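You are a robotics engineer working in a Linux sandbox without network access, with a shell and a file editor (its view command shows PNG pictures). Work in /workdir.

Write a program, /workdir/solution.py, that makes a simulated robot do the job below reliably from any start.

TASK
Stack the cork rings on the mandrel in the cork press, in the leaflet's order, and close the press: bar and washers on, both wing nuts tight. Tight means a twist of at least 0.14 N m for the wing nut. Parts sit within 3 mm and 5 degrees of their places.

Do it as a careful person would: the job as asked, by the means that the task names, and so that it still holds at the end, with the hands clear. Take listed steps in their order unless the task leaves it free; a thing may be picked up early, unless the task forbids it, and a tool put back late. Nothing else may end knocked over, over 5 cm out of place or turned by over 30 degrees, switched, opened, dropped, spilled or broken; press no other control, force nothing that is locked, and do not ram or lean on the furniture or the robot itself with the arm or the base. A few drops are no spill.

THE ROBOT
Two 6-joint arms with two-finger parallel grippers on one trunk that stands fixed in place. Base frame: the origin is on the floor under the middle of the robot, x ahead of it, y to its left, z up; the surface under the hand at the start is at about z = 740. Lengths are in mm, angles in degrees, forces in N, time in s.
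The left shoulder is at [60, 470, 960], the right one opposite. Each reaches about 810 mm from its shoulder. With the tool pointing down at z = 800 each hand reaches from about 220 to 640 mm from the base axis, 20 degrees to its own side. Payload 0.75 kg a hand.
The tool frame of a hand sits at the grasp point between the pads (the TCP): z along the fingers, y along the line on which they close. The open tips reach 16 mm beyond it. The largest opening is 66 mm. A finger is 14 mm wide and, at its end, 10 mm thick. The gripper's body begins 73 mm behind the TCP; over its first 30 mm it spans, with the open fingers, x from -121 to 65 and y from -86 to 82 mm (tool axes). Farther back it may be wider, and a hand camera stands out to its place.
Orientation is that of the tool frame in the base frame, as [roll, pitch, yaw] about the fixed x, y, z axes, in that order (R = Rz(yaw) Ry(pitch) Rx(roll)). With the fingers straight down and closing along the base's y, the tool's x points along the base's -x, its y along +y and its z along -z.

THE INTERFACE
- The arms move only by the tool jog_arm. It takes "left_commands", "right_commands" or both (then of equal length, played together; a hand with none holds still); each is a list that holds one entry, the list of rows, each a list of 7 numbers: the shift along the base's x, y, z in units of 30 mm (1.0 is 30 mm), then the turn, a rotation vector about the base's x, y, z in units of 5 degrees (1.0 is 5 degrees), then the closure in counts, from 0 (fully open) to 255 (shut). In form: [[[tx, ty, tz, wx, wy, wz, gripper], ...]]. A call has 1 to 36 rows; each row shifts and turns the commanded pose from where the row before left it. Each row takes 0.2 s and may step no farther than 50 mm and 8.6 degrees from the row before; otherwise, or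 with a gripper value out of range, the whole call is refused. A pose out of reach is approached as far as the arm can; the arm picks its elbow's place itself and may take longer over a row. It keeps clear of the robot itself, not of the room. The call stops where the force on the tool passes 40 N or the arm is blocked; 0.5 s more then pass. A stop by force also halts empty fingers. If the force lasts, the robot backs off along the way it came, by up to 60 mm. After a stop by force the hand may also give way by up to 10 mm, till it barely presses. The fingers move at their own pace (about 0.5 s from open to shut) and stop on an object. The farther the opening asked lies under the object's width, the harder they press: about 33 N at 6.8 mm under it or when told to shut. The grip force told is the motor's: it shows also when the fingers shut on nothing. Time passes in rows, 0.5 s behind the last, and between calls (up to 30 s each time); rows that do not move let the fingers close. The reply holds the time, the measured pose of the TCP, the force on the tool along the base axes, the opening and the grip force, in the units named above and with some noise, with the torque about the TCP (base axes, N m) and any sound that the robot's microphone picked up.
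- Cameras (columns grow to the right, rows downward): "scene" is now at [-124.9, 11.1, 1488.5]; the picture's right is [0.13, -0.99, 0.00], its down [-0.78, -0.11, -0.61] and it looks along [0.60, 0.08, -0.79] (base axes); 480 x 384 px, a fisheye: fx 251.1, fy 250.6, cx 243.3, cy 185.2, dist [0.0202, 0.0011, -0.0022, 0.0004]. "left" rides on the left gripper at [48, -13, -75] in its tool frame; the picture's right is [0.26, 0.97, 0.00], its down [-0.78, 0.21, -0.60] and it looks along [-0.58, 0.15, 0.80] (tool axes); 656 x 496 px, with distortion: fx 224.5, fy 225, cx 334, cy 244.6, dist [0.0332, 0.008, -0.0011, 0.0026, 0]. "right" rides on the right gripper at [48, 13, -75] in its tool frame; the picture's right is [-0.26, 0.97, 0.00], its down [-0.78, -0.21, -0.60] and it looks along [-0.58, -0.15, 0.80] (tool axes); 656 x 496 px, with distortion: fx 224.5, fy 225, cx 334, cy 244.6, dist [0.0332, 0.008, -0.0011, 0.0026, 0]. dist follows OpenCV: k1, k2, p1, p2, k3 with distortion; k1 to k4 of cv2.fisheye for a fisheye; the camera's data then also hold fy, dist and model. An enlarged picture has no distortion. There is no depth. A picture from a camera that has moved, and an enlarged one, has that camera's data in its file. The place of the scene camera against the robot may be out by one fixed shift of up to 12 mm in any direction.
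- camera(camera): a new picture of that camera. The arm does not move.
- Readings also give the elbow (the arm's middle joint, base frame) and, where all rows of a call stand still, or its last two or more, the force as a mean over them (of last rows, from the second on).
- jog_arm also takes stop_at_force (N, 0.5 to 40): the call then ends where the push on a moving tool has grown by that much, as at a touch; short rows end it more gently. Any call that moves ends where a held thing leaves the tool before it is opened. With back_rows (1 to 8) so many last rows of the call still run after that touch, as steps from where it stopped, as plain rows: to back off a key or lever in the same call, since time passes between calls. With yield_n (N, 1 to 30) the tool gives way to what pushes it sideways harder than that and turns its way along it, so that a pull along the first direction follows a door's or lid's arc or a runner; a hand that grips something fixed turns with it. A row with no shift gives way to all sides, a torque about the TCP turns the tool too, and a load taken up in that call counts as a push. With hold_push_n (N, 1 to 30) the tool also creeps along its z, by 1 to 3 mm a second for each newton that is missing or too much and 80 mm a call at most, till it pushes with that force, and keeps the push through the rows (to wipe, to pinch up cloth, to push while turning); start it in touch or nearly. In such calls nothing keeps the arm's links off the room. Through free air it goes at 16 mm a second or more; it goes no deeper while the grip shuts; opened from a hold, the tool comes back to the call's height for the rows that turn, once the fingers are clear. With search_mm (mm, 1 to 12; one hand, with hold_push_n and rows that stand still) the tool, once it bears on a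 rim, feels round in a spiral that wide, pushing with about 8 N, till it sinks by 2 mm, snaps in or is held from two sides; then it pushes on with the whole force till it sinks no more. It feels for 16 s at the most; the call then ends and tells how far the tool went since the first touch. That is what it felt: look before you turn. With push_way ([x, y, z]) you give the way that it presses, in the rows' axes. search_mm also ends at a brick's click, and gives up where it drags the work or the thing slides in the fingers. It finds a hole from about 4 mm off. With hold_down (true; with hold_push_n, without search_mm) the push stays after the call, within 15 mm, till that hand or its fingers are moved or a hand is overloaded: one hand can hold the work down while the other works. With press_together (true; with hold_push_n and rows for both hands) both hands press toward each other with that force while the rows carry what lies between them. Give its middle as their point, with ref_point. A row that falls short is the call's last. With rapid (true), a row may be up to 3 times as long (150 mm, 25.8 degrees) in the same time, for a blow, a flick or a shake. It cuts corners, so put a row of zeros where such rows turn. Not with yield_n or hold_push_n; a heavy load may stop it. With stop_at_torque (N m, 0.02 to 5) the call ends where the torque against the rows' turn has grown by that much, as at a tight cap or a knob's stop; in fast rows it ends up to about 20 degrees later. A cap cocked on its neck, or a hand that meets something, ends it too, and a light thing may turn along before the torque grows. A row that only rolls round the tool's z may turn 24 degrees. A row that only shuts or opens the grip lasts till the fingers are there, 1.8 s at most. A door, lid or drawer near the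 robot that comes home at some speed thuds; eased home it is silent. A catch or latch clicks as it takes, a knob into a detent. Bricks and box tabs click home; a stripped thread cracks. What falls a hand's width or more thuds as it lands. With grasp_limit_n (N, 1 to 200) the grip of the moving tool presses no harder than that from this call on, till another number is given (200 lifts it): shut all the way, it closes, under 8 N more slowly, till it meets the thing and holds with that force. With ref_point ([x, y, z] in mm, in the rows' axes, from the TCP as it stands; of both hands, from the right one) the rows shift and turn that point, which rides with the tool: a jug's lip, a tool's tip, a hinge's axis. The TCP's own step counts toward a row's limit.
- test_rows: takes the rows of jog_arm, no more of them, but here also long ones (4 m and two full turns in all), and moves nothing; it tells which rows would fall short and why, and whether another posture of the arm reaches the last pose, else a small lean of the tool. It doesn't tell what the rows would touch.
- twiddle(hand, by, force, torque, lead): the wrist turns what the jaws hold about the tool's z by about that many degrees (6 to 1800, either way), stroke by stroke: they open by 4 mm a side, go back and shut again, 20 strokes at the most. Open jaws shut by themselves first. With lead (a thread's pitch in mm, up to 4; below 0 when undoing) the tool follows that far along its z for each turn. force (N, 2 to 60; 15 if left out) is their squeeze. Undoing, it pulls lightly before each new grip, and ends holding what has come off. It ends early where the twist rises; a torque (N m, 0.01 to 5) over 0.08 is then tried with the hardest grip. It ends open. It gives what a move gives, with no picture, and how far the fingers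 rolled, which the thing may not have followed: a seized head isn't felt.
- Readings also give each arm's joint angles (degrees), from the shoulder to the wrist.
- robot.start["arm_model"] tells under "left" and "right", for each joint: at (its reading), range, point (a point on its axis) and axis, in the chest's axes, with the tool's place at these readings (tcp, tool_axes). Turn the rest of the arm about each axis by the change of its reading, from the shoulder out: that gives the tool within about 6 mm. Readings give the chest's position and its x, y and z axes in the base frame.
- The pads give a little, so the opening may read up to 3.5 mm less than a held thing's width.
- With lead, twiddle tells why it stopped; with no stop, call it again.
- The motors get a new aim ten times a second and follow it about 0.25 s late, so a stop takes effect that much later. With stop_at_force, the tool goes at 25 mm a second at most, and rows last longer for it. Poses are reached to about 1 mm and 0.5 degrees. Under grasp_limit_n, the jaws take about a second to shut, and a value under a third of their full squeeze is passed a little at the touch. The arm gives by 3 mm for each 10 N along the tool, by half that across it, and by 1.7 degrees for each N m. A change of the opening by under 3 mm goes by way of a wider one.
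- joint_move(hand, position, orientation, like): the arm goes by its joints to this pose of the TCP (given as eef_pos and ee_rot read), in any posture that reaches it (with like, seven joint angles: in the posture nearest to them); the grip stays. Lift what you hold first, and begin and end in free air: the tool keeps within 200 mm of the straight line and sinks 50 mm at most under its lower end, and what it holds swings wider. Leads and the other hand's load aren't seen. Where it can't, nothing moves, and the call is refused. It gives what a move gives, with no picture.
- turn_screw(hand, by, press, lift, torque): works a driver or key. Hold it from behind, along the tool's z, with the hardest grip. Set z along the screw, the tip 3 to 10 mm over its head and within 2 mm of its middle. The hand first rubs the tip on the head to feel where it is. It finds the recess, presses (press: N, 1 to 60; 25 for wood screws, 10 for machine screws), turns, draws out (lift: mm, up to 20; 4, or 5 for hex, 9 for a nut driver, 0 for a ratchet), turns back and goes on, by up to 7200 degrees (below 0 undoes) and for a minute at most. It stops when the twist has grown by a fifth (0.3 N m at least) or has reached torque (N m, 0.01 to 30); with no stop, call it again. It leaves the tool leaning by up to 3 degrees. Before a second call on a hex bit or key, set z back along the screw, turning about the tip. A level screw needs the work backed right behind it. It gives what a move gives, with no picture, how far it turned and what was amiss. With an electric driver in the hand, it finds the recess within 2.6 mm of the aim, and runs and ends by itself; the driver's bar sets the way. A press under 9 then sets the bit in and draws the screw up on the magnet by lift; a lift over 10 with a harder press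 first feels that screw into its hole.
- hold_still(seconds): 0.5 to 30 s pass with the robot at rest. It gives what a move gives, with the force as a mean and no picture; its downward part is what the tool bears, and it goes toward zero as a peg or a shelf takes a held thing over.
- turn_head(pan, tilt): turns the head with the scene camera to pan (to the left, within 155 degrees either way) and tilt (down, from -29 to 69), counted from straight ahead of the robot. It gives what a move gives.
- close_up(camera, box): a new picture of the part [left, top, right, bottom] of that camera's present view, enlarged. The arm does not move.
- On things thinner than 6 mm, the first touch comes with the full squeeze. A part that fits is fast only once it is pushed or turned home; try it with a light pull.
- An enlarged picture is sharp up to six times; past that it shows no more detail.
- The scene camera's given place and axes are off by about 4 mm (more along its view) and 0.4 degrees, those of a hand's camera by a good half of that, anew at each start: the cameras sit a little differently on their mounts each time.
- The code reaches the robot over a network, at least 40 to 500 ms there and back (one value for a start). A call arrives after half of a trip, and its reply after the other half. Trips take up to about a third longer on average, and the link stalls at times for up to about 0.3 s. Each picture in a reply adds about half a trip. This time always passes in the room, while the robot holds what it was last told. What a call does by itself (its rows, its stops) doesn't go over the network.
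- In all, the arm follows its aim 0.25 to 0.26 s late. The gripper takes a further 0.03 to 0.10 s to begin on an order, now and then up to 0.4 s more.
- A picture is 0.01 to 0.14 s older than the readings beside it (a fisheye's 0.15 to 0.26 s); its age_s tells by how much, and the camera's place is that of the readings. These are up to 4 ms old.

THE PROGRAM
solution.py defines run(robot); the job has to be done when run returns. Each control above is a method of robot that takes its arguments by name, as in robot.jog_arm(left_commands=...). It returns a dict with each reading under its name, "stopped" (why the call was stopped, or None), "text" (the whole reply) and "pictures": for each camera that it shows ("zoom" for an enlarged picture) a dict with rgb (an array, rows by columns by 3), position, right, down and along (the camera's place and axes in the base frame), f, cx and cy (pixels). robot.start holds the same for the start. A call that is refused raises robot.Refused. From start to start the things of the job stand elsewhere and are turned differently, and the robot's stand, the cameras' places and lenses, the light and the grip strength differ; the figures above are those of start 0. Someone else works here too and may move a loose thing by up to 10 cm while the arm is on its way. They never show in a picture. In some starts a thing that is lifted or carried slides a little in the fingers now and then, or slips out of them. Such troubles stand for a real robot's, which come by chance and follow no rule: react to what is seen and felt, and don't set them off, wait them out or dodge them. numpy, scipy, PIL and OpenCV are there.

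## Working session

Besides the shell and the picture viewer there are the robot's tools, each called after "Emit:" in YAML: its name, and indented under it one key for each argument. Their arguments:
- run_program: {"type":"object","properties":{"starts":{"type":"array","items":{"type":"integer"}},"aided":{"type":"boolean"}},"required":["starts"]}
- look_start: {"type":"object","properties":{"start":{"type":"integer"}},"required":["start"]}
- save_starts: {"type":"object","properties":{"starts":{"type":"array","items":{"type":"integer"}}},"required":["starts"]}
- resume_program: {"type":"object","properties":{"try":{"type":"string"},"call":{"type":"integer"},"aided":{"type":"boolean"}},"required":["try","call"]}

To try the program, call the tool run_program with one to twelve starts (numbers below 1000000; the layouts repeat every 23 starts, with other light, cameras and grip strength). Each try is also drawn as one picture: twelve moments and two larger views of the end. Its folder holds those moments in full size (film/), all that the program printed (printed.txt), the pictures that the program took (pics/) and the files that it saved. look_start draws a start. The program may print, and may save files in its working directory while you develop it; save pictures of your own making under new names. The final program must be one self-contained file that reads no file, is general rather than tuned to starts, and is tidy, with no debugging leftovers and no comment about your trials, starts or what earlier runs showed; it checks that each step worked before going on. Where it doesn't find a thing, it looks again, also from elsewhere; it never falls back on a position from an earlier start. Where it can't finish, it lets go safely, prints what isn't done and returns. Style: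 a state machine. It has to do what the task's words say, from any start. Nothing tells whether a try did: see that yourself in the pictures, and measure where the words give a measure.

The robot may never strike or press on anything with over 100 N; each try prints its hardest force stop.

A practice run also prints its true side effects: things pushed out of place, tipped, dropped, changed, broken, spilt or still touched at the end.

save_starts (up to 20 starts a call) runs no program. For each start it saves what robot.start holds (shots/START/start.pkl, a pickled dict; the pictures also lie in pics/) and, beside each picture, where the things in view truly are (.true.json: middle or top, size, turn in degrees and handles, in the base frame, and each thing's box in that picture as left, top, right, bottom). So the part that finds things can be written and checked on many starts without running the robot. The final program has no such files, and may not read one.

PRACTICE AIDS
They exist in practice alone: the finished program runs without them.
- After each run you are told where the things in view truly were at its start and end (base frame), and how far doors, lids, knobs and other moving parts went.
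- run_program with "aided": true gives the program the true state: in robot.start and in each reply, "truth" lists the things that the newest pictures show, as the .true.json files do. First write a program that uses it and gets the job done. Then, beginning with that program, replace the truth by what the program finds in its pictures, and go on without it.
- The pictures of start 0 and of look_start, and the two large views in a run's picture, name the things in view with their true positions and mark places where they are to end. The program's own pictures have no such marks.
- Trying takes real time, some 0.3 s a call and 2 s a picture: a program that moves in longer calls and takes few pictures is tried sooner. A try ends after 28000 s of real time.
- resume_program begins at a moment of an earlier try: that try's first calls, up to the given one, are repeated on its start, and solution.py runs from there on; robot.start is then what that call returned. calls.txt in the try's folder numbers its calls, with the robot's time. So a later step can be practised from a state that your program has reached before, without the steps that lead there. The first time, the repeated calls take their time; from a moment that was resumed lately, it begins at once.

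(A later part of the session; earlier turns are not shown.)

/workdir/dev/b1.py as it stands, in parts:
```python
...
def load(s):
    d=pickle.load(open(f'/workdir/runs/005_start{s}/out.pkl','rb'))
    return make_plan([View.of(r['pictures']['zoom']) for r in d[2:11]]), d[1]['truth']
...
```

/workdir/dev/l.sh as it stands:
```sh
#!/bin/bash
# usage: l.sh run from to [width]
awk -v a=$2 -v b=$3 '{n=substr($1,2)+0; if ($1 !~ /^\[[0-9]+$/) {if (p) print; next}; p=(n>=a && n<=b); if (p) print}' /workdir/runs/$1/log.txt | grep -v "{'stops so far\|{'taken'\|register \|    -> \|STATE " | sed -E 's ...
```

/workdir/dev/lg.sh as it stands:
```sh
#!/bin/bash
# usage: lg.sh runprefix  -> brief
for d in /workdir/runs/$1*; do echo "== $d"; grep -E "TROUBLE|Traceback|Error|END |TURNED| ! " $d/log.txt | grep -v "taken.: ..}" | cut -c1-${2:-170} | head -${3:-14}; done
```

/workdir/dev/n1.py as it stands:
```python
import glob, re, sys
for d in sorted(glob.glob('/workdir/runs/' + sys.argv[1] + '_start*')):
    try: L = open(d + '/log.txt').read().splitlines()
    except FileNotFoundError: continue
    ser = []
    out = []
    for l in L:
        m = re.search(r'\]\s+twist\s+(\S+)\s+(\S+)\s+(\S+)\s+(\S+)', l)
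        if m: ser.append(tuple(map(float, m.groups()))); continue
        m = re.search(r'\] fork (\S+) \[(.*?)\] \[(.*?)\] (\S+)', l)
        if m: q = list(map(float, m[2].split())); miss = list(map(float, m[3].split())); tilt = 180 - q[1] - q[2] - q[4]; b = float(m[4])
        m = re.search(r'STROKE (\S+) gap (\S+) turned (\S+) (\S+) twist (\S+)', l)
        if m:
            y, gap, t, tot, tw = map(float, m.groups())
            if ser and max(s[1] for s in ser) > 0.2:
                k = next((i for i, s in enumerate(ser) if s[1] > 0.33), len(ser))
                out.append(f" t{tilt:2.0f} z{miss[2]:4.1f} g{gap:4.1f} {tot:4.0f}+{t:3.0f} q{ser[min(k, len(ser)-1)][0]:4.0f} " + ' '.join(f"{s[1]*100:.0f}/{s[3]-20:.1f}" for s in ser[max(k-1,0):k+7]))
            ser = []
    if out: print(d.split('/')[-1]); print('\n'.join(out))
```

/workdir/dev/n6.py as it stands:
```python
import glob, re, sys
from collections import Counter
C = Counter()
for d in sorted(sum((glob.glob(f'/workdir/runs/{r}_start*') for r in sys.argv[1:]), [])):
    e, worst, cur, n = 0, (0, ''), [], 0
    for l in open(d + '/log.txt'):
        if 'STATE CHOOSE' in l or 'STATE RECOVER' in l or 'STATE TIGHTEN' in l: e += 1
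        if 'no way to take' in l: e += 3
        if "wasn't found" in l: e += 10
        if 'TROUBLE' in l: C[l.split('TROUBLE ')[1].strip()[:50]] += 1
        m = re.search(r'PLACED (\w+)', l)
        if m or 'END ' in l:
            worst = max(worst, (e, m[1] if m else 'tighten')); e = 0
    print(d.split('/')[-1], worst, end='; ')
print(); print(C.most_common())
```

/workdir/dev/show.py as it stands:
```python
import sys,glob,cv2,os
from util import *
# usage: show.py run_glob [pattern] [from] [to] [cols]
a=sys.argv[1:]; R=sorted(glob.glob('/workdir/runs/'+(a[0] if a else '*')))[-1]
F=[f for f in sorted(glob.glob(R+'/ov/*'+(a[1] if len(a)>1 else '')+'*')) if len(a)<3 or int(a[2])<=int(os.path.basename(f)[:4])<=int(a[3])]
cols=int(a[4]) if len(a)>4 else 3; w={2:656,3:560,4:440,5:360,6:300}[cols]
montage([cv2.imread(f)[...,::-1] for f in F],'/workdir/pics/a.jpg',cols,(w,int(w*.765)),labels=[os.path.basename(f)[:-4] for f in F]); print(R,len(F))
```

Emit:
run_program:
  starts: [138,141,134,154,146,150]

```text
start 138: the program ran to its end; ended at 2215 s after 1119 calls; force stops 0; side effects: none; picture: runs/042_start138/film.png
truly, at the start (base frame, mm): burl cork ring middle [622.0, 222.0, 746.0], turned -25.0 degrees; burl cork ring middle [436.0, 211.0, 754.0], turned -26.0 degrees; trim cork ring middle [620.0, 23.0, 743.0], turned 71.0 degrees; plain cork ring middle [480.0, 349.0, 754.0], turned -119.0 degrees; plain cork ring middle [328.0, 322.0, 746.0], turned 160.0 degrees; plain cork ring middle [387.0, 113.0, 746.0], turned 162.0 degrees; trim cork ring middle [307.0, 109.0, 743.0], turned 124.0 degrees; plain cork ring middle [523.0, 285.0, 754.0], turned 92.0 degrees; plain cork ring middle [370.0, 253.0, 753.0], turned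 113.0 degrees; plain cork ring middle [596.0, -93.0, 746.0], turned 133.0 degrees; trim cork ring middle [706.0, 246.0, 743.0], turned 91.0 degrees; burl cork ring middle [513.0, 499.0, 746.0], turned 70.0 degrees; steel mandrel middle [499.0, -281.0, 836.0], turned 86.0 degrees; press bar middle [319.0, -30.0, 747.0], turned 57.0 degrees; wide washer middle [475.0, -148.0, 756.0], turned -42.0 degrees; wide washer middle [593.0, -204.0, 741.0], turned -34.0 degrees
truly, at the end (base frame, mm): burl cork ring middle [475.0, 20.0, 789.0], turned -34.0 degrees; burl cork ring middle [475.0, 20.0, 776.0], turned -54.0 degrees; trim cork ring middle [475.0, 19.0, 886.0], turned 43.0 degrees; plain cork ring middle [475.0, 20.0, 808.0], turned -26.0 degrees; plain cork ring middle [475.0, 19.0, 864.0], turned 30.0 degrees; plain cork ring middle [475.0, 20.0, 820.0], turned 137.0 degrees; trim cork ring middle [475.0, 20.0, 842.0], turned -171.0 degrees; plain cork ring middle [475.0, 20.0, 833.0], turned 110.0 degrees; plain cork ring middle [475.0, 20.0, 852.0], turned -122.0 degrees; plain cork ring middle [475.0, 19.0, 877.0], turned 138.0 degrees; trim cork ring middle [475.0, 20.0, 798.0], turned 90.0 degrees; burl cork ring middle [475.0, 20.0, 896.0], turned -51.0 degrees; steel mandrel middle [475.0, 20.0, 832.0], turned 135.0 degrees; press bar middle [476.0, 20.0, 909.0], turned 90.0 degrees; wide washer middle [475.0, 78.0, 917.0], turned -7.0 degrees; wide washer middle [475.0, -38.0, 917.0], turned -9.0 degrees
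The press is stacked and closed.

start 141: the program ran to its end; ended at 2313 s after 1112 calls; force stops 0; side effects: none; picture: runs/042_start141/film.png
truly, at the start (base frame, mm): burl cork ring middle [270.0, 284.0, 746.0], turned 37.0 degrees; burl cork ring middle [327.0, 403.0, 746.0], turned 67.0 degrees; trim cork ring middle [394.0, 183.0, 751.0], turned 144.0 degrees; plain cork ring middle [460.0, 155.0, 754.0], turned 91.0 degrees; plain cork ring middle [550.0, 66.0, 746.0], turned -17.0 degrees; plain cork ring middle [327.0, 41.0, 746.0], turned -174.0 degrees; trim cork ring middle [533.0, 127.0, 748.0], turned -138.0 degrees; plain cork ring middle [623.0, 373.0, 746.0], turned -112.0 degrees; plain cork ring middle [269.0, 60.0, 746.0], turned -109.0 degrees; plain cork ring middle [594.0, 247.0, 746.0], turned 85.0 degrees; trim cork ring middle [472.0, 42.0, 746.0], turned -105.0 degrees; burl cork ring middle [274.0, 220.0, 746.0], turned 112.0 degrees; steel mandrel middle [512.0, -360.0, 836.0], turned 93.0 degrees; press bar middle [523.0, -463.0, 747.0], turned -28.0 degrees; wide washer middle [288.0, -60.0, 741.0], turned 60.0 degrees; wide washer middle [423.0, -417.0, 741.0], turned 20.0 degrees
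truly, at the end (base frame, mm): burl cork ring middle [425.0, -30.0, 896.0], turned 119.0 degrees; burl cork ring middle [425.0, -30.0, 776.0], turned -178.0 degrees; trim cork ring middle [425.0, -30.0, 798.0], turned 133.0 degrees; plain cork ring middle [425.0, -31.0, 864.0], turned 9.0 degrees; plain cork ring middle [425.0, -31.0, 877.0], turned -31.0 degrees; plain cork ring middle [425.0, -30.0, 808.0], turned 163.0 degrees; trim cork ring middle [425.0, -31.0, 842.0], turned 168.0 degrees; plain cork ring middle [425.0, -31.0, 852.0], turned -135.0 degrees; plain cork ring middle [425.0, -30.0, 820.0], turned -150.0 degrees; plain cork ring middle [425.0, -30.0, 833.0], turned 82.0 degrees; trim cork ring middle [425.0, -31.0, 886.0], turned -82.0 degrees; burl cork ring middle [425.0, -30.0, 789.0], turned 13.0 degrees; steel mandrel middle [425.0, -30.0, 832.0], turned 150.0 degrees; press bar middle [425.0, -30.0, 909.0], turned 90.0 degrees; wide washer middle [425.0, -88.0, 917.0], turned 50.0 degrees; wide washer middle [425.0, 28.0, 917.0], turned 171.0 degrees
The press is stacked and closed.

start 134: the program ran to its end; ended at 2117 s after 1090 calls; force stops 0; side effects: none; picture: runs/042_start134/film.png
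truly, at the start (base frame, mm): burl cork ring middle [321.0, 280.0, 746.0], turned -89.0 degrees; burl cork ring middle [681.0, 188.0, 746.0], turned 56.0 degrees; trim cork ring middle [425.0, -43.0, 746.0], turned 83.0 degrees; plain cork ring middle [315.0, 202.0, 746.0], turned -157.0 degrees; plain cork ring middle [621.0, -95.0, 746.0], turned 74.0 degrees; plain cork ring middle [430.0, 387.0, 746.0], turned -93.0 degrees; trim cork ring middle [532.0, 292.0, 756.0], turned 146.0 degrees; plain cork ring middle [612.0, -33.0, 746.0], turned -136.0 degrees; plain cork ring middle [565.0, 126.0, 754.0], turned 81.0 degrees; plain cork ring middle [309.0, -39.0, 746.0], turned 169.0 degrees; trim cork ring middle [552.0, 21.0, 743.0], turned 90.0 degrees; burl cork ring middle [453.0, 97.0, 758.0], turned -35.0 degrees; steel mandrel middle [541.0, -420.0, 836.0], turned 90.0 degrees; press bar middle [593.0, -227.0, 747.0], turned -90.0 degrees; wide washer middle [546.0, -69.0, 741.0], turned -7.0 degrees; wide washer middle [345.0, -131.0, 741.0], turned -56.0 degrees
truly, at the end (base frame, mm): burl cork ring middle [475.0, -80.0, 789.0], turned -30.0 degrees; burl cork ring middle [475.0, -81.0, 896.0], turned 2.0 degrees; trim cork ring middle [475.0, -80.0, 798.0], turned 81.0 degrees; plain cork ring middle [476.0, -80.0, 852.0], turned -88.0 degrees; plain cork ring middle [475.0, -80.0, 820.0], turned 27.0 degrees; plain cork ring middle [475.0, -80.0, 833.0], turned -71.0 degrees; trim cork ring middle [475.0, -80.0, 842.0], turned -3.0 degrees; plain cork ring middle [476.0, -80.0, 877.0], turned 155.0 degrees; plain cork ring middle [476.0, -80.0, 864.0], turned 101.0 degrees; plain cork ring middle [475.0, -80.0, 808.0], turned 166.0 degrees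; trim cork ring middle [476.0, -80.0, 886.0], turned 102.0 degrees; burl cork ring middle [475.0, -80.0, 776.0], turned -79.0 degrees; steel mandrel middle [475.0, -80.0, 832.0], turned 150.0 degrees; press bar middle [475.0, -80.0, 909.0], turned -91.0 degrees; wide washer middle [475.0, -22.0, 917.0], turned -35.0 degrees; wide washer middle [474.0, -138.0, 917.0], turned -84.0 degrees
The press is stacked and closed.

start 154: the program ran to its end; ended at 2222 s after 1153 calls; force stops 0; side effects: none; picture: runs/042_start154/film.png
truly, at the start (base frame, mm): burl cork ring middle [295.0, 317.0, 746.0], turned -100.0 degrees; burl cork ring middle [485.0, 139.0, 759.0], turned 92.0 degrees; trim cork ring middle [578.0, 297.0, 743.0], turned 179.0 degrees; plain cork ring middle [408.0, 223.0, 758.0], turned 156.0 degrees; plain cork ring middle [581.0, -108.0, 746.0], turned 14.0 degrees; plain cork ring middle [286.0, 190.0, 746.0], turned 145.0 degrees; trim cork ring middle [466.0, 429.0, 743.0], turned 89.0 degrees; plain cork ring middle [520.0, 50.0, 746.0], turned 19.0 degrees; plain cork ring middle [293.0, -69.0, 746.0], turned 39.0 degrees; plain cork ring middle [313.0, 82.0, 746.0], turned -19.0 degrees; trim cork ring middle [453.0, 79.0, 746.0], turned 16.0 degrees; burl cork ring middle [346.0, 447.0, 746.0], turned -31.0 degrees; steel mandrel middle [491.0, -370.0, 836.0], turned 90.0 degrees; press bar middle [385.0, -197.0, 756.0], turned -30.0 degrees; wide washer middle [499.0, -13.0, 741.0], turned -21.0 degrees; wide washer middle [296.0, -5.0, 741.0], turned -13.0 degrees
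truly, at the end (base frame, mm): burl cork ring middle [424.0, -30.0, 896.0], turned 1.0 degrees; burl cork ring middle [425.0, -30.0, 776.0], turned -173.0 degrees; trim cork ring middle [425.0, -30.0, 798.0], turned -97.0 degrees; plain cork ring middle [425.0, -30.0, 877.0], turned -106.0 degrees; plain cork ring middle [425.0, -30.0, 833.0], turned 57.0 degrees; plain cork ring middle [425.0, -30.0, 852.0], turned -140.0 degrees; trim cork ring middle [425.0, -30.0, 842.0], turned -46.0 degrees; plain cork ring middle [425.0, -30.0, 864.0], turned 26.0 degrees; plain cork ring middle [425.0, -30.0, 808.0], turned 0.0 degrees; plain cork ring middle [425.0, -30.0, 820.0], turned -14.0 degrees; trim cork ring middle [425.0, -30.0, 886.0], turned 29.0 degrees; burl cork ring middle [425.0, -30.0, 789.0], turned 89.0 degrees; steel mandrel middle [425.0, -30.0, 832.0], turned 0.0 degrees; press bar middle [424.0, -29.0, 909.0], turned -90.0 degrees; wide washer middle [425.0, 28.0, 917.0], turned -31.0 degrees; wide washer middle [425.0, -88.0, 917.0], turned -10.0 degrees
The press is stacked and closed.

start 146: the program ran to its end; ended at 2042 s after 1065 calls; force stops 0; side effects: none; picture: runs/042_start146/film.png
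truly, at the start (base frame, mm): burl cork ring middle [401.0, 504.0, 746.0], turned -20.0 degrees; burl cork ring middle [461.0, 208.0, 753.0], turned 32.0 degrees; trim cork ring middle [265.0, 146.0, 743.0], turned -80.0 degrees; plain cork ring middle [344.0, 150.0, 746.0], turned -46.0 degrees; plain cork ring middle [600.0, 533.0, 746.0], turned -135.0 degrees; plain cork ring middle [316.0, 70.0, 746.0], turned -93.0 degrees; trim cork ring middle [345.0, 261.0, 754.0], turned 60.0 degrees; plain cork ring middle [289.0, 516.0, 746.0], turned -25.0 degrees; plain cork ring middle [521.0, 70.0, 746.0], turned -48.0 degrees; plain cork ring middle [412.0, 370.0, 754.0], turned -80.0 degrees; trim cork ring middle [519.0, 289.0, 754.0], turned -116.0 degrees; burl cork ring middle [316.0, -1.0, 746.0], turned -79.0 degrees; steel mandrel middle [440.0, -300.0, 836.0], turned 75.0 degrees; press bar middle [567.0, -69.0, 747.0], turned 89.0 degrees; wide washer middle [359.0, -222.0, 749.0], turned 18.0 degrees; wing nut middle [320.0, -116.0, 757.0], turned 69.0 degrees
truly, at the end (base frame, mm): burl cork ring middle [425.0, 70.0, 789.0], turned -34.0 degrees; burl cork ring middle [424.0, 70.0, 896.0], turned 67.0 degrees; trim cork ring middle [425.0, 70.0, 886.0], turned -1.0 degrees; plain cork ring middle [425.0, 70.0, 833.0], turned -130.0 degrees; plain cork ring middle [425.0, 70.0, 808.0], turned 173.0 degrees; plain cork ring middle [425.0, 70.0, 820.0], turned -119.0 degrees; trim cork ring middle [425.0, 70.0, 842.0], turned 172.0 degrees; plain cork ring middle [425.0, 70.0, 864.0], turned 30.0 degrees; plain cork ring middle [425.0, 70.0, 877.0], turned -26.0 degrees; plain cork ring middle [425.0, 70.0, 852.0], turned 18.0 degrees; trim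 cork ring middle [425.0, 70.0, 798.0], turned -150.0 degrees; burl cork ring middle [425.0, 70.0, 776.0], turned -92.0 degrees; steel mandrel middle [425.0, 70.0, 832.0], turned -30.0 degrees; press bar middle [424.0, 70.0, 909.0], turned 90.0 degrees; wide washer middle [425.0, 128.0, 917.0], turned -81.0 degrees; wide washer middle [425.0, 12.0, 917.0], turned 111.0 degrees
The press is stacked and closed.

start 150: the program ran to its end; ended at 2059 s after 1047 calls; force stops 0; side effects: none; picture: runs/042_start150/film.png
truly, at the start (base frame, mm): burl cork ring middle [341.0, 321.0, 746.0], turned 152.0 degrees; burl cork ring middle [554.0, 128.0, 746.0], turned -33.0 degrees; trim cork ring middle [368.0, 3.0, 743.0], turned -59.0 degrees; plain cork ring middle [354.0, 140.0, 746.0], turned -20.0 degrees; plain cork ring middle [530.0, 331.0, 759.0], turned 157.0 degrees; plain cork ring middle [581.0, 36.0, 746.0], turned 135.0 degrees; trim cork ring middle [489.0, 243.0, 751.0], turned 100.0 degrees; plain cork ring middle [700.0, 408.0, 746.0], turned 125.0 degrees; plain cork ring middle [436.0, 220.0, 758.0], turned 91.0 degrees; plain cork ring middle [644.0, 210.0, 746.0], turned -170.0 degrees; trim cork ring middle [331.0, 221.0, 743.0], turned 134.0 degrees; burl cork ring middle [329.0, -72.0, 746.0], turned 16.0 degrees; steel mandrel middle [633.0, -313.0, 836.0], turned 85.0 degrees; press bar middle [614.0, -192.0, 763.0], turned -109.0 degrees; wide washer middle [363.0, -388.0, 741.0], turned 40.0 degrees; wide washer middle [549.0, -241.0, 749.0], turned -89.0 degrees
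truly, at the end (base frame, mm): burl cork ring middle [475.0, 20.0, 896.0], turned 40.0 degrees; burl cork ring middle [475.0, 20.0, 789.0], turned 45.0 degrees; trim cork ring middle [475.0, 20.0, 798.0], turned -54.0 degrees; plain cork ring middle [475.0, 20.0, 820.0], turned -58.0 degrees; plain cork ring middle [475.0, 20.0, 864.0], turned -126.0 degrees; plain cork ring middle [475.0, 19.0, 877.0], turned 134.0 degrees; trim cork ring middle [475.0, 20.0, 842.0], turned 124.0 degrees; plain cork ring middle [475.0, 20.0, 852.0], turned 88.0 degrees; plain cork ring middle [475.0, 20.0, 808.0], turned 56.0 degrees; plain cork ring middle [475.0, 20.0, 833.0], turned 142.0 degrees; trim cork ring middle [475.0, 20.0, 886.0], turned 28.0 degrees; burl cork ring middle [475.0, 20.0, 776.0], turned -94.0 degrees; steel mandrel middle [475.0, 20.0, 832.0], turned 120.0 degrees; press bar middle [475.0, 21.0, 909.0], turned -89.0 degrees; wide washer middle [475.0, 78.0, 917.0], turned -7.0 degrees; wide washer middle [475.0, -38.0, 917.0], turned -41.0 degrees
The press is stacked and closed.
```

```bash
cd /workdir; dev/lg.sh 042 150 40 | grep -v "row [23] (.* hand): the held thing left"; python3 dev/n1.py 042; python3 dev/n6.py 042 | head -1
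```

```text
== /workdir/runs/042_start134
[449 944s] TROUBLE the plain didn't go on
[704 1453s] TROUBLE the nut didn't take the thread
[1090 2117s] END 18 True real 2309.7 cpu 315.45 mem 202300
== /workdir/runs/042_start138
[572 1146s] TROUBLE the nut lies otherwise than it seemed
[606 1274s] TROUBLE the nut didn't take the thread
[611 1281s] TROUBLE the nut has turned in the fingers
[649 1366s] TROUBLE the nut has gone astray
[1119 2214s] END 18 True real 2446.09 cpu 381.53 mem 347692
== /workdir/runs/042_start141
[118 302s] TROUBLE the burl isn't where it was seen
[154 413s] TROUBLE the burl didn't go on
[234 576s] TROUBLE the plain didn't go on
[245 594s] TROUBLE the plain didn't go on
[632 1399s] TROUBLE the nut lies otherwise than it seemed
[762 1670s] TROUBLE the fingers didn't get astride the nut
[1112 2313s] END 18 True real 2488.01 cpu 323.36 mem 335356
== /workdir/runs/042_start146
[120 274s]    ! jog_arm {'heard': 'thud'}
[128 292s] TROUBLE the burl isn't where it was seen
[626 1301s] TROUBLE the nut lies otherwise than it seemed
[1065 2042s] END 18 True real 2472.8 cpu 477.67 mem 340700
== /workdir/runs/042_start150
[72 182s] TROUBLE the mandrel didn't go on
[84 202s] TROUBLE the mandrel didn't go on
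[157 354s] TROUBLE the burl didn't go on
[1047 2059s] END 18 True real 2380.86 cpu 232.17 mem 202480
== /workdir/runs/042_start154
[119 272s] TROUBLE the burl isn't where it was seen
[484 963s] TROUBLE the bar lies otherwise than it seemed
[489 970s] TROUBLE the bar lies otherwise than it seemed
[551 1076s] TROUBLE the washer lies otherwise than it seemed
[556 1092s] TROUBLE the washer isn't where it was seen
[574 1138s] TROUBLE the washer isn't where it was seen
[658 1318s] TROUBLE the nut lies otherwise than it seemed
[1122 2174s] TROUBLE the fingers didn't get astride the nut
[1153 2222s] END 18 True real 2553.65 cpu 473.4 mem 344888
042_start134
 t 4 z 0.4 g 0.4 1914+179 q 117 30/1.2 46/1.6 55/2.0
 t16 z 2.0 g 0.4 1897+ 60 q   1 24/0.9 35/1.2 28/1.3 37/1.4 52/1.6
 t 4 z-0.8 g-0.7 1921+  8 q -63 20/0.4 42/1.7 65/2.1
 t16 z 0.9 g-0.1 1907+  9 q   6 8/0.3 35/1.1 72/1.8
042_start138
 t 9 z-2.3 g-0.3 1906+126 q  73 29/0.9 59/1.4
 t16 z-0.3 g-1.6 1910+ 42 q -30 32/1.8 36/1.9 38/2.4 36/2.3 43/3.1 49/3.5 57/3.5
 t 8 z-3.6 g-1.2 1913+  7 q  71 17/0.4 42/1.1 74/1.6
 t15 z-1.2 g-1.2 1913+  4 q -40 24/0.7 47/1.7 64/2.4
042_start141
 t 9 z-1.7 g-0.2 1874+ 57 q   1 30/1.0 60/1.7
 t 4 z-0.0 g-0.8 1919+ 54 q  -1 27/1.4 60/1.9
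 t10 z 0.1 g-0.9 1882+  7 q  -0 18/0.3 45/1.4 65/2.2
 t 4 z 0.8 g-1.3 1927+  8 q  -3 13/0.3 41/1.5 66/1.9
042_start146
 t 4 z 1.9 g-1.2 1930+ 84 q  25 27/0.9 40/1.3 58/1.9
 t13 z-1.3 g-1.1 1918+ 79 q  20 24/0.7 48/1.3 66/2.1
 t 4 z-0.0 g-1.2 1943+ 13 q  26 26/2.1 80/2.1
 t13 z 0.7 g-0.6 1926+  8 q  20 15/-0.3 41/0.8 58/1.4
042_start150
 t10 z-2.3 g-0.8 1907+ 49 q  -2 32/1.0 60/2.0
 t16 z-3.2 g-1.5 1875+ 47 q  -3 32/1.2 48/1.0 61/1.9
 t10 z 0.4 g-0.8 1913+  6 q  -2 22/0.8 56/2.0
 t16 z-2.7 g-1.8 1880+  5 q  -6 29/1.3 67/2.4
042_start154
 t 3 z-0.7 g-0.7 1924+ 61 q  -1 26/0.6 34/0.7 68/1.7
 t 9 z-1.3 g-0.8 1914+ 57 q  -0 30/0.8 54/2.2
 t 3 z-2.1 g-0.8 1934+  6 q  -1 15/0.3 55/1.2
 t 8 z-0.8 g-1.4 1919+  5 q  -3 25/0.9 61/1.6
042_start134 (6, 'tighten'); 042_start138 (7, 'tighten'); 042_start141 (9, 'tighten'); 042_start146 (7, 'tighten'); 042_start150 (7, 'tighten'); 042_start154 (8, 'tighten'); 
```

```bash
cd /workdir; dev/l.sh 042_start146 105 150 190 | grep -v "sink \|near " | head -24; echo; dev/l.sh 042_start138 565 700 190 | grep -v "sink \|near \| down " | head -52; echo; dev/l.sh 042_start154 540 600 190 | grep -v "sink \|near \| down " | head -30
```

```text
110 inspect 0.81 [-0.87 0.15 -0.52 0.01 -0.16 0.] 30.4
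110 mouth 0.73 47 [0.71 0.49 -0.01]
116 inspect 0.77 [-0.01 0.01 0.03 0.01 -0.04 0.] 30.4
117 down 92.31 [1.94 -1.02 95.6] 3.16
118 home [-0.43 -0.08 92.82] -0.13
120 ! jog_arm {'heard': 'thud'}
122 fitted burl 0.95 [0.73 -1.01 -0.84] 775.66 0.13 -39.97
122 PLACED burl 2 0.95 [0.73 -1.01 -0.84 -0.23 0.05 -0.]
122 move burl 1.98 [1.98] 1.01
122 MOVE left burl [395.78 504.07 746.1] 0.84 34 0 31.7 45.7 0 to [419.69 69.45 789.05]
128 sight burl 0.07 [10.49 -0.17 -3.88 0.23 0.58 -0.01] [406.27 503.91 742.22] 0.61
128 TROUBLE the burl isn't where it was seen
141 found [('bar', 560.0, -69.0, 748.0, 1, 0.7), ('plain', 310.0, 70.0, 746.0, 0, 0.77), ('red', 260.0, 146.0, 743.0, 1, 0.76), ('plain', 339.0, 150.0, 746.0, 0, 0.76), ('plain', 283.0, 516.
141 move burl 1.85 [1.85] 1.01
141 MOVE left burl [480.75 525.32 746.05] 0.2 15 0 31.7 45.7 0 to [419.69 69.45 789.05]
146 sight burl 0.87 [-0.7 0.27 0.88 0.16 -0.04 0.] [480.06 525.59 746.93] 0.24
148 sight burl 0.79 [0.54 -0.18 0.62 -0.03 0.03 -0.] [480.6 525.4 747.54] 0.2
149 at part [-0.36 0.66 0.41 -0.15 0.1 -0.19] -0.05
150 gripped 29.9

565 fitted washer 0.68 [0.78 -1.28 -2.69] 915.95 0.25 -0.21
565 PLACED washer 16 0.68 [0.78 -1.28 -2.69 0.09 -0.2 0.]
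565 move nut 4.98 [4.98 5.47] 0.55
565 MOVE left nut [410.04 31.76 744.69] 3.07 40 0 14.8 38.07 -42 to [480.02 71.11 923.85]
572 sight nut 0.42 [-0.74 0.41 0.37 -1.57 -2.51 -13.87] [409.3 32.16 745.05] 0.13
572 TROUBLE the nut lies otherwise than it seemed
573 move nut 3.58 [3.58 5.53] 0.55
573 MOVE right nut [409.3 32.16 744.05] 0.0 40 0 14.8 33.0 -30 to [479.59 -44.89 923.85]
582 sight nut 0.41 [0.43 -0.39 0.91 0.12 0.11 0.96] [409.73 31.77 744.96] 0.16
584 sight nut 0.4 [-0.25 0.26 0.86 -1.11 -0.54 0.28] [409.49 32.03 745.82] 1.08
588 at part [-0.13 -0.31 -0.18 -0.77 0.1 -0.61] 1.29
589 gripped 13.9
594 inspect 0.33 [-0.89 -0.1 -4.08 0.78 -0.71 0.76] 13.7
594 mouth 0.67 39 [-0.78 -0.07 -0.]
606 pull 16.74 -3.02 [0.12 -1.65 0.4 -0.4 -0.24 0.43]
606 TROUBLE the nut didn't take the thread
611 inspect 0.59 [-2.89 -0.25 4.5 -1.84 18.85 -0.76] 13.1
611 mouth 0.62 39 [-0.82 -0.27 -0.]
611 TROUBLE the nut has turned in the fingers
616 inspect 0.6 [0.18 0.13 -0.26 -0.2 -0.25 -0.21] 13.1
616 mouth 0.48 39 [1.07 2.29 -0.]
626 pull 0.47 -11.78 [0.02 -3.15 -0.3 0.4 -0.13 0.73]
630 fitted nut 0.51 [0.76 2.61 -1.38] 930.04 0.21 68.71
630 PLACED nut 17 0.51 [0.76 2.61 -1.38 -0.07 -0.22 169.42]
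630 move nut 14.76 [inf inf 14.76] 0.85
630 MOVE right nut [580.19 -26.91 744.56] 1.92 DRAG [-0. -140. 0.]
637 sight nut 0.59 [0.68 -0.68 -1.25 -0.98 -1.74 -0.93] [580.87 -27.59 743.32] 0.34
639 sight nut 0.54 [-0.7 0.35 1.13 -1.93 0.64 -1.26] [580.17 -27.25 744.45] 1.75
643 hooked [0.49 2.42 -0.41] 4.32 [8.3 -8.4 16.] [0. 0. 0.]
646 dragged [-4.17 -133.95 -4.01] 0.07
649 sight nut 0.15 [0.65 -24.48 2.06 87.52 10.31 5.82] [576.65 -185.67 746.56] 88.07
649 TROUBLE the nut has gone astray
662 found [('nut', 576.0, -60.0, 744.0, 0, 0.7)] missing []
662 move nut 3.49 [3.49 7.77] 0.85
662 MOVE right nut [576.11 -60.14 744.11] 0.22 40 0 14.8 28.8 -15 to [480.02 71.11 923.85]
667 sight nut 0.67 [-0.41 1.13 -0.21 0.27 0.48 -3.57] [575.7 -59.02 743.9] 0.37
669 sight nut 0.64 [1.48 -0.08 0.78 0.51 -0.2 -0.18] [577.18 -59.1 744.68] 0.62
677 at part [-1.17 -0.39 -1.26 -0.12 0.16 0.08] -2.58
678 gripped 13.7
686 inspect 0.38 [1.42 -0.28 -0.72 0.97 0.83 -0.06] 13.7
686 mouth 0.52 39 [-1.88 -0.81 -0.]
696 pull -0.56 -6.39 [0.02 -3.25 -0.4 0. 0.33 0.23]
700 fitted nut 0.57 [0.17 0.06 -0.94] 929.56 0.68 38.88
700 PLACED nut 18 0.57 [0.17 0.06 -0.94 0.18 -1. 169.09]

545 fitted washer 0.69 [1.02 0.58 -1.75] 917.09 0.34 -0.07
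545 PLACED washer 15 0.69 [1.02 0.58 -1.75 0.39 -0.07 -0.]
545 move washer 1.66 [1.66] 0.63
545 MOVE right washer [512.94 -388.87 749.49] 12.05 20 1 23.8 37.8 0 to [421.29 23.66 918.35]
551 sight washer 0.48 [-12.02 1.38 0.09 24.34 8.4 -5.31] [500.92 -387.49 749.58] 31.42
551 TROUBLE the washer lies otherwise than it seemed
552 move washer 1.41 [1.41] 0.63
552 MOVE right washer [500.92 -387.49 749.58] 31.42 30 1 23.8 37.8 0 to [421.29 23.66 918.35]
556 sight washer 0.18 [-18.65 4.14 0.44 15.61 -15.67 -13.44] [482.28 -383.34 750.02] 41.67
556 TROUBLE the washer isn't where it was seen
569 found [('nut', 493.0, -182.0, 749.0, 117, 0.75), ('nut', 567.0, -324.0, 744.0, 1, 0.73), ('washer', 513.0, -389.0, 749.0, 12, 0.6)] missing []
569 move washer 2.02 [2.02] 0.63
569 MOVE right washer [513.26 -389.2 749.18] 12.35 20 1 23.8 37.8 0 to [421.29 23.66 918.35]
574 sight washer 0.25 [-8.44 10.1 0.29 -0.19 33.08 -0.11] [504.82 -379.1 749.47] 45.43
574 TROUBLE the washer isn't where it was seen
587 found [('nut', 493.0, -182.0, 749.0, 117, 0.75), ('nut', 567.0, -324.0, 744.0, 1, 0.69), ('washer', 495.0, -18.0, 741.0, 1, 0.58)] missing []
587 move washer 5.96 [5.96 8.61 6.79] 0.63
587 MOVE right washer [494.99 -17.85 741.2] 1.36 40 1 23.8 37.8 0 to [421.29 23.66 918.35]
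594 sight washer 0.76 [-0.06 0.72 0.22 -0.34 -1.12 -0.] [494.93 -17.13 741.42] 0.24
596 sight washer 0.8 [0.46 -0. 0.15 -0.07 -0.17 -0.] [495.38 -17.13 741.57] 0.14
600 at part [-0.02 0.29 -1.27 1.01 0.36 -0.15] 12.22
```

```bash
cd /workdir; grep -m1 "loose" runs/042_start154/log.txt | grep -o "('washer[^)]*)"; grep "found\|swept" runs/042_start154/log.txt | grep -o "^\[[0-9]*\|('washer[^)]*)" | tr '\n' ' '; grep -n "STAND" src/b_shapes.py; cd dev; python3 show.py 042_start154 '' 546 596 3; cp ../runs/042_start154/ov/0569_search.jpg /workdir/pics/b.jpg
```

```text
('washer', 292.0, -9.0, 741.0, 1, 0.82)
('washer', 495.0, -18.0, 741.0, 2, 0.52)
[132 ('washer', 292.0, -9.0, 741.0, 1, 0.82) ('washer', 513.0, -389.0, 749.0, 12, 0.6) [569 ('washer', 513.0, -389.0, 749.0, 12, 0.6) [587 ('washer', 495.0, -18.0, 741.0, 1, 0.58) 83:STAND = np.array([66.8, -70.5, 8.0])              # the mandrel's foot in the parts board's frame
131:    shape = Shape(4).box((-97.5, 97.5), (-105, 105), (0, 8)).cylinder(12.9, (8, 35), *STAND[:2])
/workdir/runs/042_start154 7
```

View /workdir/pics/a.jpg

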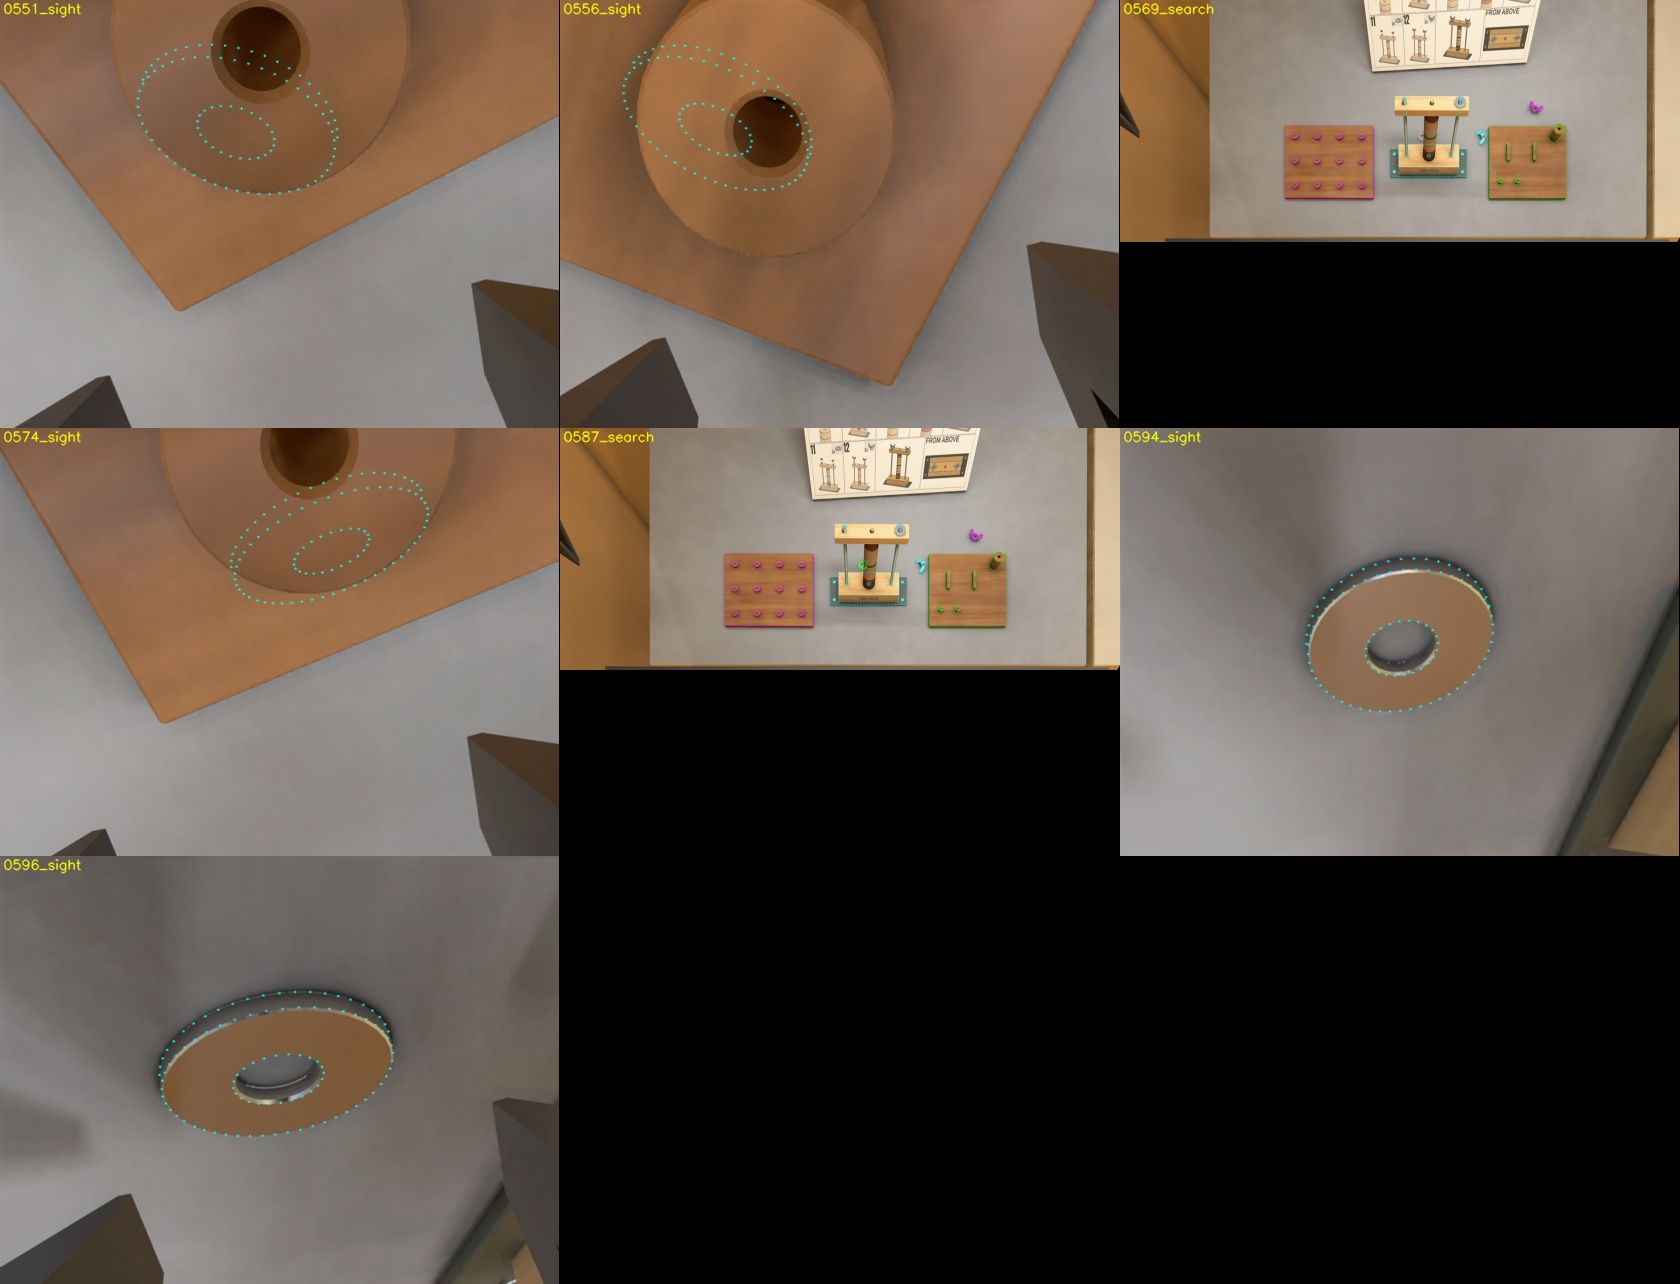

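```bash
cd /workdir; sed -n 70,181p src/b_shapes.py; ls shots | tr '\n' ' '; ls shots/3/pics; python3 -c "
import json,glob
j=json.load(open(glob.glob('/workdir/shots/3/pics/*scene*.true.json')[0])); print(len(j), str(j)[:600])"
```

```text
                    edges.append(segment(point + zs[0] * UP, point + zs[1] * UP, self.step))
        for outer, bevel, side in self.bevels:
            outward, toward = outer[:, 1, [1, 0, 2]] * [1, -1, 0], eye - outer[:, 0]
            flank, end = (outward * toward).sum(1), side * toward[:, 2]
            inner = np.stack([outer[:, 0] + bevel * (side * UP - outward), outer[:, 1]], 1)
            edges += [outer[((flank > 0) != (flank + end > 0)) | (flank > 0) & (end > 0)],
                      inner[(flank + end > 0) != (end > 0)]]
        return np.concatenate(edges)


TABLE = 740.0
BLOCK_TOP, STUD_TOP, STUD_Y = 30.0, 186.0, 58.0   # in the press's frame, which lies on the table
ROD, HOLE_DEPTH = 3.16, 26.0                      # the mandrel's radius, and how deep it stands in the press
STAND = np.array([66.8, -70.5, 8.0])              # the mandrel's foot in the parts board's frame
HEIGHT = {"burl": 12.7, "plain": 12.7, "red": 6.35, "green": 6.35,
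          "washer": 2.0, "nut": 9.0, "bar": 14.0, "mandrel": 176.0}
RINGS = ("burl", "plain", "red", "green")
FIXTURES = ("press", "ring board", "parts board", "leaflet")


def disc_shape(radius, height, bore, bevel):
    shape = Shape(1.5).cylinder(radius, (-height / 2, height / 2), bevels=(bevel, bevel))
    return shape.rim(bore, height / 2).rim(bore, -height / 2)


def nut_shape():
    shape = disc_shape(7.49, HEIGHT["nut"], 4.98, 0.49)
    wing = [(7.08, -2.68), (14.95, 1.92), (18.71, 9.55), (16.66, 14.45), (12.5, 14.45), (7.08, 4.72)]
    crest = [(12.57, -1.07), (16.6, -1.07), (16.6, 1.07), (12.57, 1.07)]
    for side in (-1, 1):
        faces = [np.array([(side * r, y, z) for r, z in wing]) for y in (-1.72, 1.72)]
        top = np.array([(side * r, y, 14.67) for r, y in crest])
        shape.prism(*faces, drawn=False).draw(*(segment(top[k - 1], top[k], 0.9) for k in range(4)))
        shape.draw(*(segment(face[k], face[k + 1], 1.3) for face in faces for k in (0, 1, 2, 4)))
    return shape


def bar_shape():
    shape = Shape(3).box((-15, 15), (-78, 78), (-6.8, 6.8))
    for y in (-STUD_Y, 0, STUD_Y):
        shape.rim(4.65, 6.8, 0, y).rim(4.65, -6.8, 0, y)
    return shape


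def press_shape():
    shape = Shape(4).box((-38, 38), (-105, 105), (0.5, 4)).box((-30, 30), (-80, 80), (4, BLOCK_TOP))
    for side in (-1, 1):
        shape.cylinder(3.9, (BLOCK_TOP, STUD_TOP), 0, side * STUD_Y, (0, 0.9))
        shape.rim(3.45, 4.7, 24, side * 93).rim(3.45, 4.7, -24, side * 93)
    return shape.rim(3.8, BLOCK_TOP)


def ring_board_shape():
    shape = Shape(4).box((-97.5, 97.5), (-120, 120), (0, 8))
    for x in (-66, 0, 66):
        for y in (-90, -30, 30, 90):
            shape.cylinder(8.6, (8, 13.3), x, y).box((x - 2, x + 2), (y - 2, y + 2), (13, 17), drawn=False)
    return shape


def parts_board_shape():
    shape = Shape(4).box((-97.5, 97.5), (-105, 105), (0, 8)).cylinder(12.9, (8, 35), *STAND[:2])
    for y in (55, -15.2):
        shape.box((0.8, 46.8), (y - 3.9, y + 3.9), (8, 15.2))
    for y in (75, 30):
        shape.cylinder(6.6, (8, 15.1), -54.7, y).box((-57, -52.5), (y - 2, y + 2), (15, 19), drawn=False)
    return shape


def leaflet_shape():
    side = [(0, 0), (0, 8), (160, 255), (200, 255), (200, 0)]
    return Shape(10).prism(*(np.array([(x, y, z) for x, z in side], float) for y in (-215, 215)), drawn=False)


SHAPES = {**{kind: disc_shape(15.875, HEIGHT[kind], 4.45, 0.5) for kind in RINGS},
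          "washer": disc_shape(11.93, HEIGHT["washer"], 4.69, 0.22), "nut": nut_shape(), "bar": bar_shape(),
          "mandrel": Shape(2.5).cylinder(ROD, (-88, 88), bevels=(1.2, 1.2)),
          "stand": Shape(2).cylinder(ROD, (-61, 88), bevels=(None, 1.2)).cylinder(13.05, (-88, -61)),
          "hole": Shape(0.5).rim(3.8, 0),
          "rod top": Shape(1.5).cylinder(ROD, (-25, 0), bevels=(None, 1.2)),
          "stud top": Shape(1.0).cylinder(3.9, (-8, 0), bevels=(None, 0.9)),
          "press": press_shape(), "ring board": ring_board_shape(),
          "parts board": parts_board_shape(), "leaflet": leaflet_shape()}


@dataclass(frozen=True, eq=False)
class Thing:
    kind: str
    pose: np.ndarray
    score: float = 1.0

    @property
    def shape(self):
        return SHAPES[self.kind]

    @property
    def place(self):
        return self.pose[:3, 3]

    @property
    def tilt(self):
        return angle_between(self.pose[:3, 2], UP)

    @cached_property
    def solids(self):
        return [solid.at(self.pose) for solid in self.shape.solids]


def solids_of(things, but=None):
    return [solid for thing in things if thing is not but for solid in thing.solids]


0 1 10 11 12 13 14 15 16 17 18 19 2 20 21 22 3 4 5 6 7 8 9 000_left.json
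000_left.png
000_left.true.json
000_right.json
000_right.png
000_right.true.json
000_scene.json
000_scene.png
000_scene.true.json
2 {'time_s': 0.0, 'things': [{'name': 'burl cork ring', 'centre': [270.0, 284.0, 746.0], 'size': [31.0, 31.0, 13.0], 'yaw': 37.0, 'tilt': 0, 'foot_top_z': [740.0, 753.0], 'box': [142, 196, 151, 206]}, {'name': 'burl cork ring', 'centre': [327.0, 403.0, 746.0], 'size': [31.0, 31.0, 13.0], 'yaw': 67.0, 'tilt': 0, 'foot_top_z': [740.0, 753.0], 'box': [114, 185, 123, 194]}, {'name': 'trim cork ring', 'centre': [394.0, 183.0, 751.0], 'size': [31.0, 31.0, 6.0], 'yaw': 144.0, 'tilt': 0, 'foot_top_z': [748.0, 754.0], 'box': [172, 164, 181, 173]}, {'name': 'plain cork ring', 'centre': [460.0, 155.0, 754.
```

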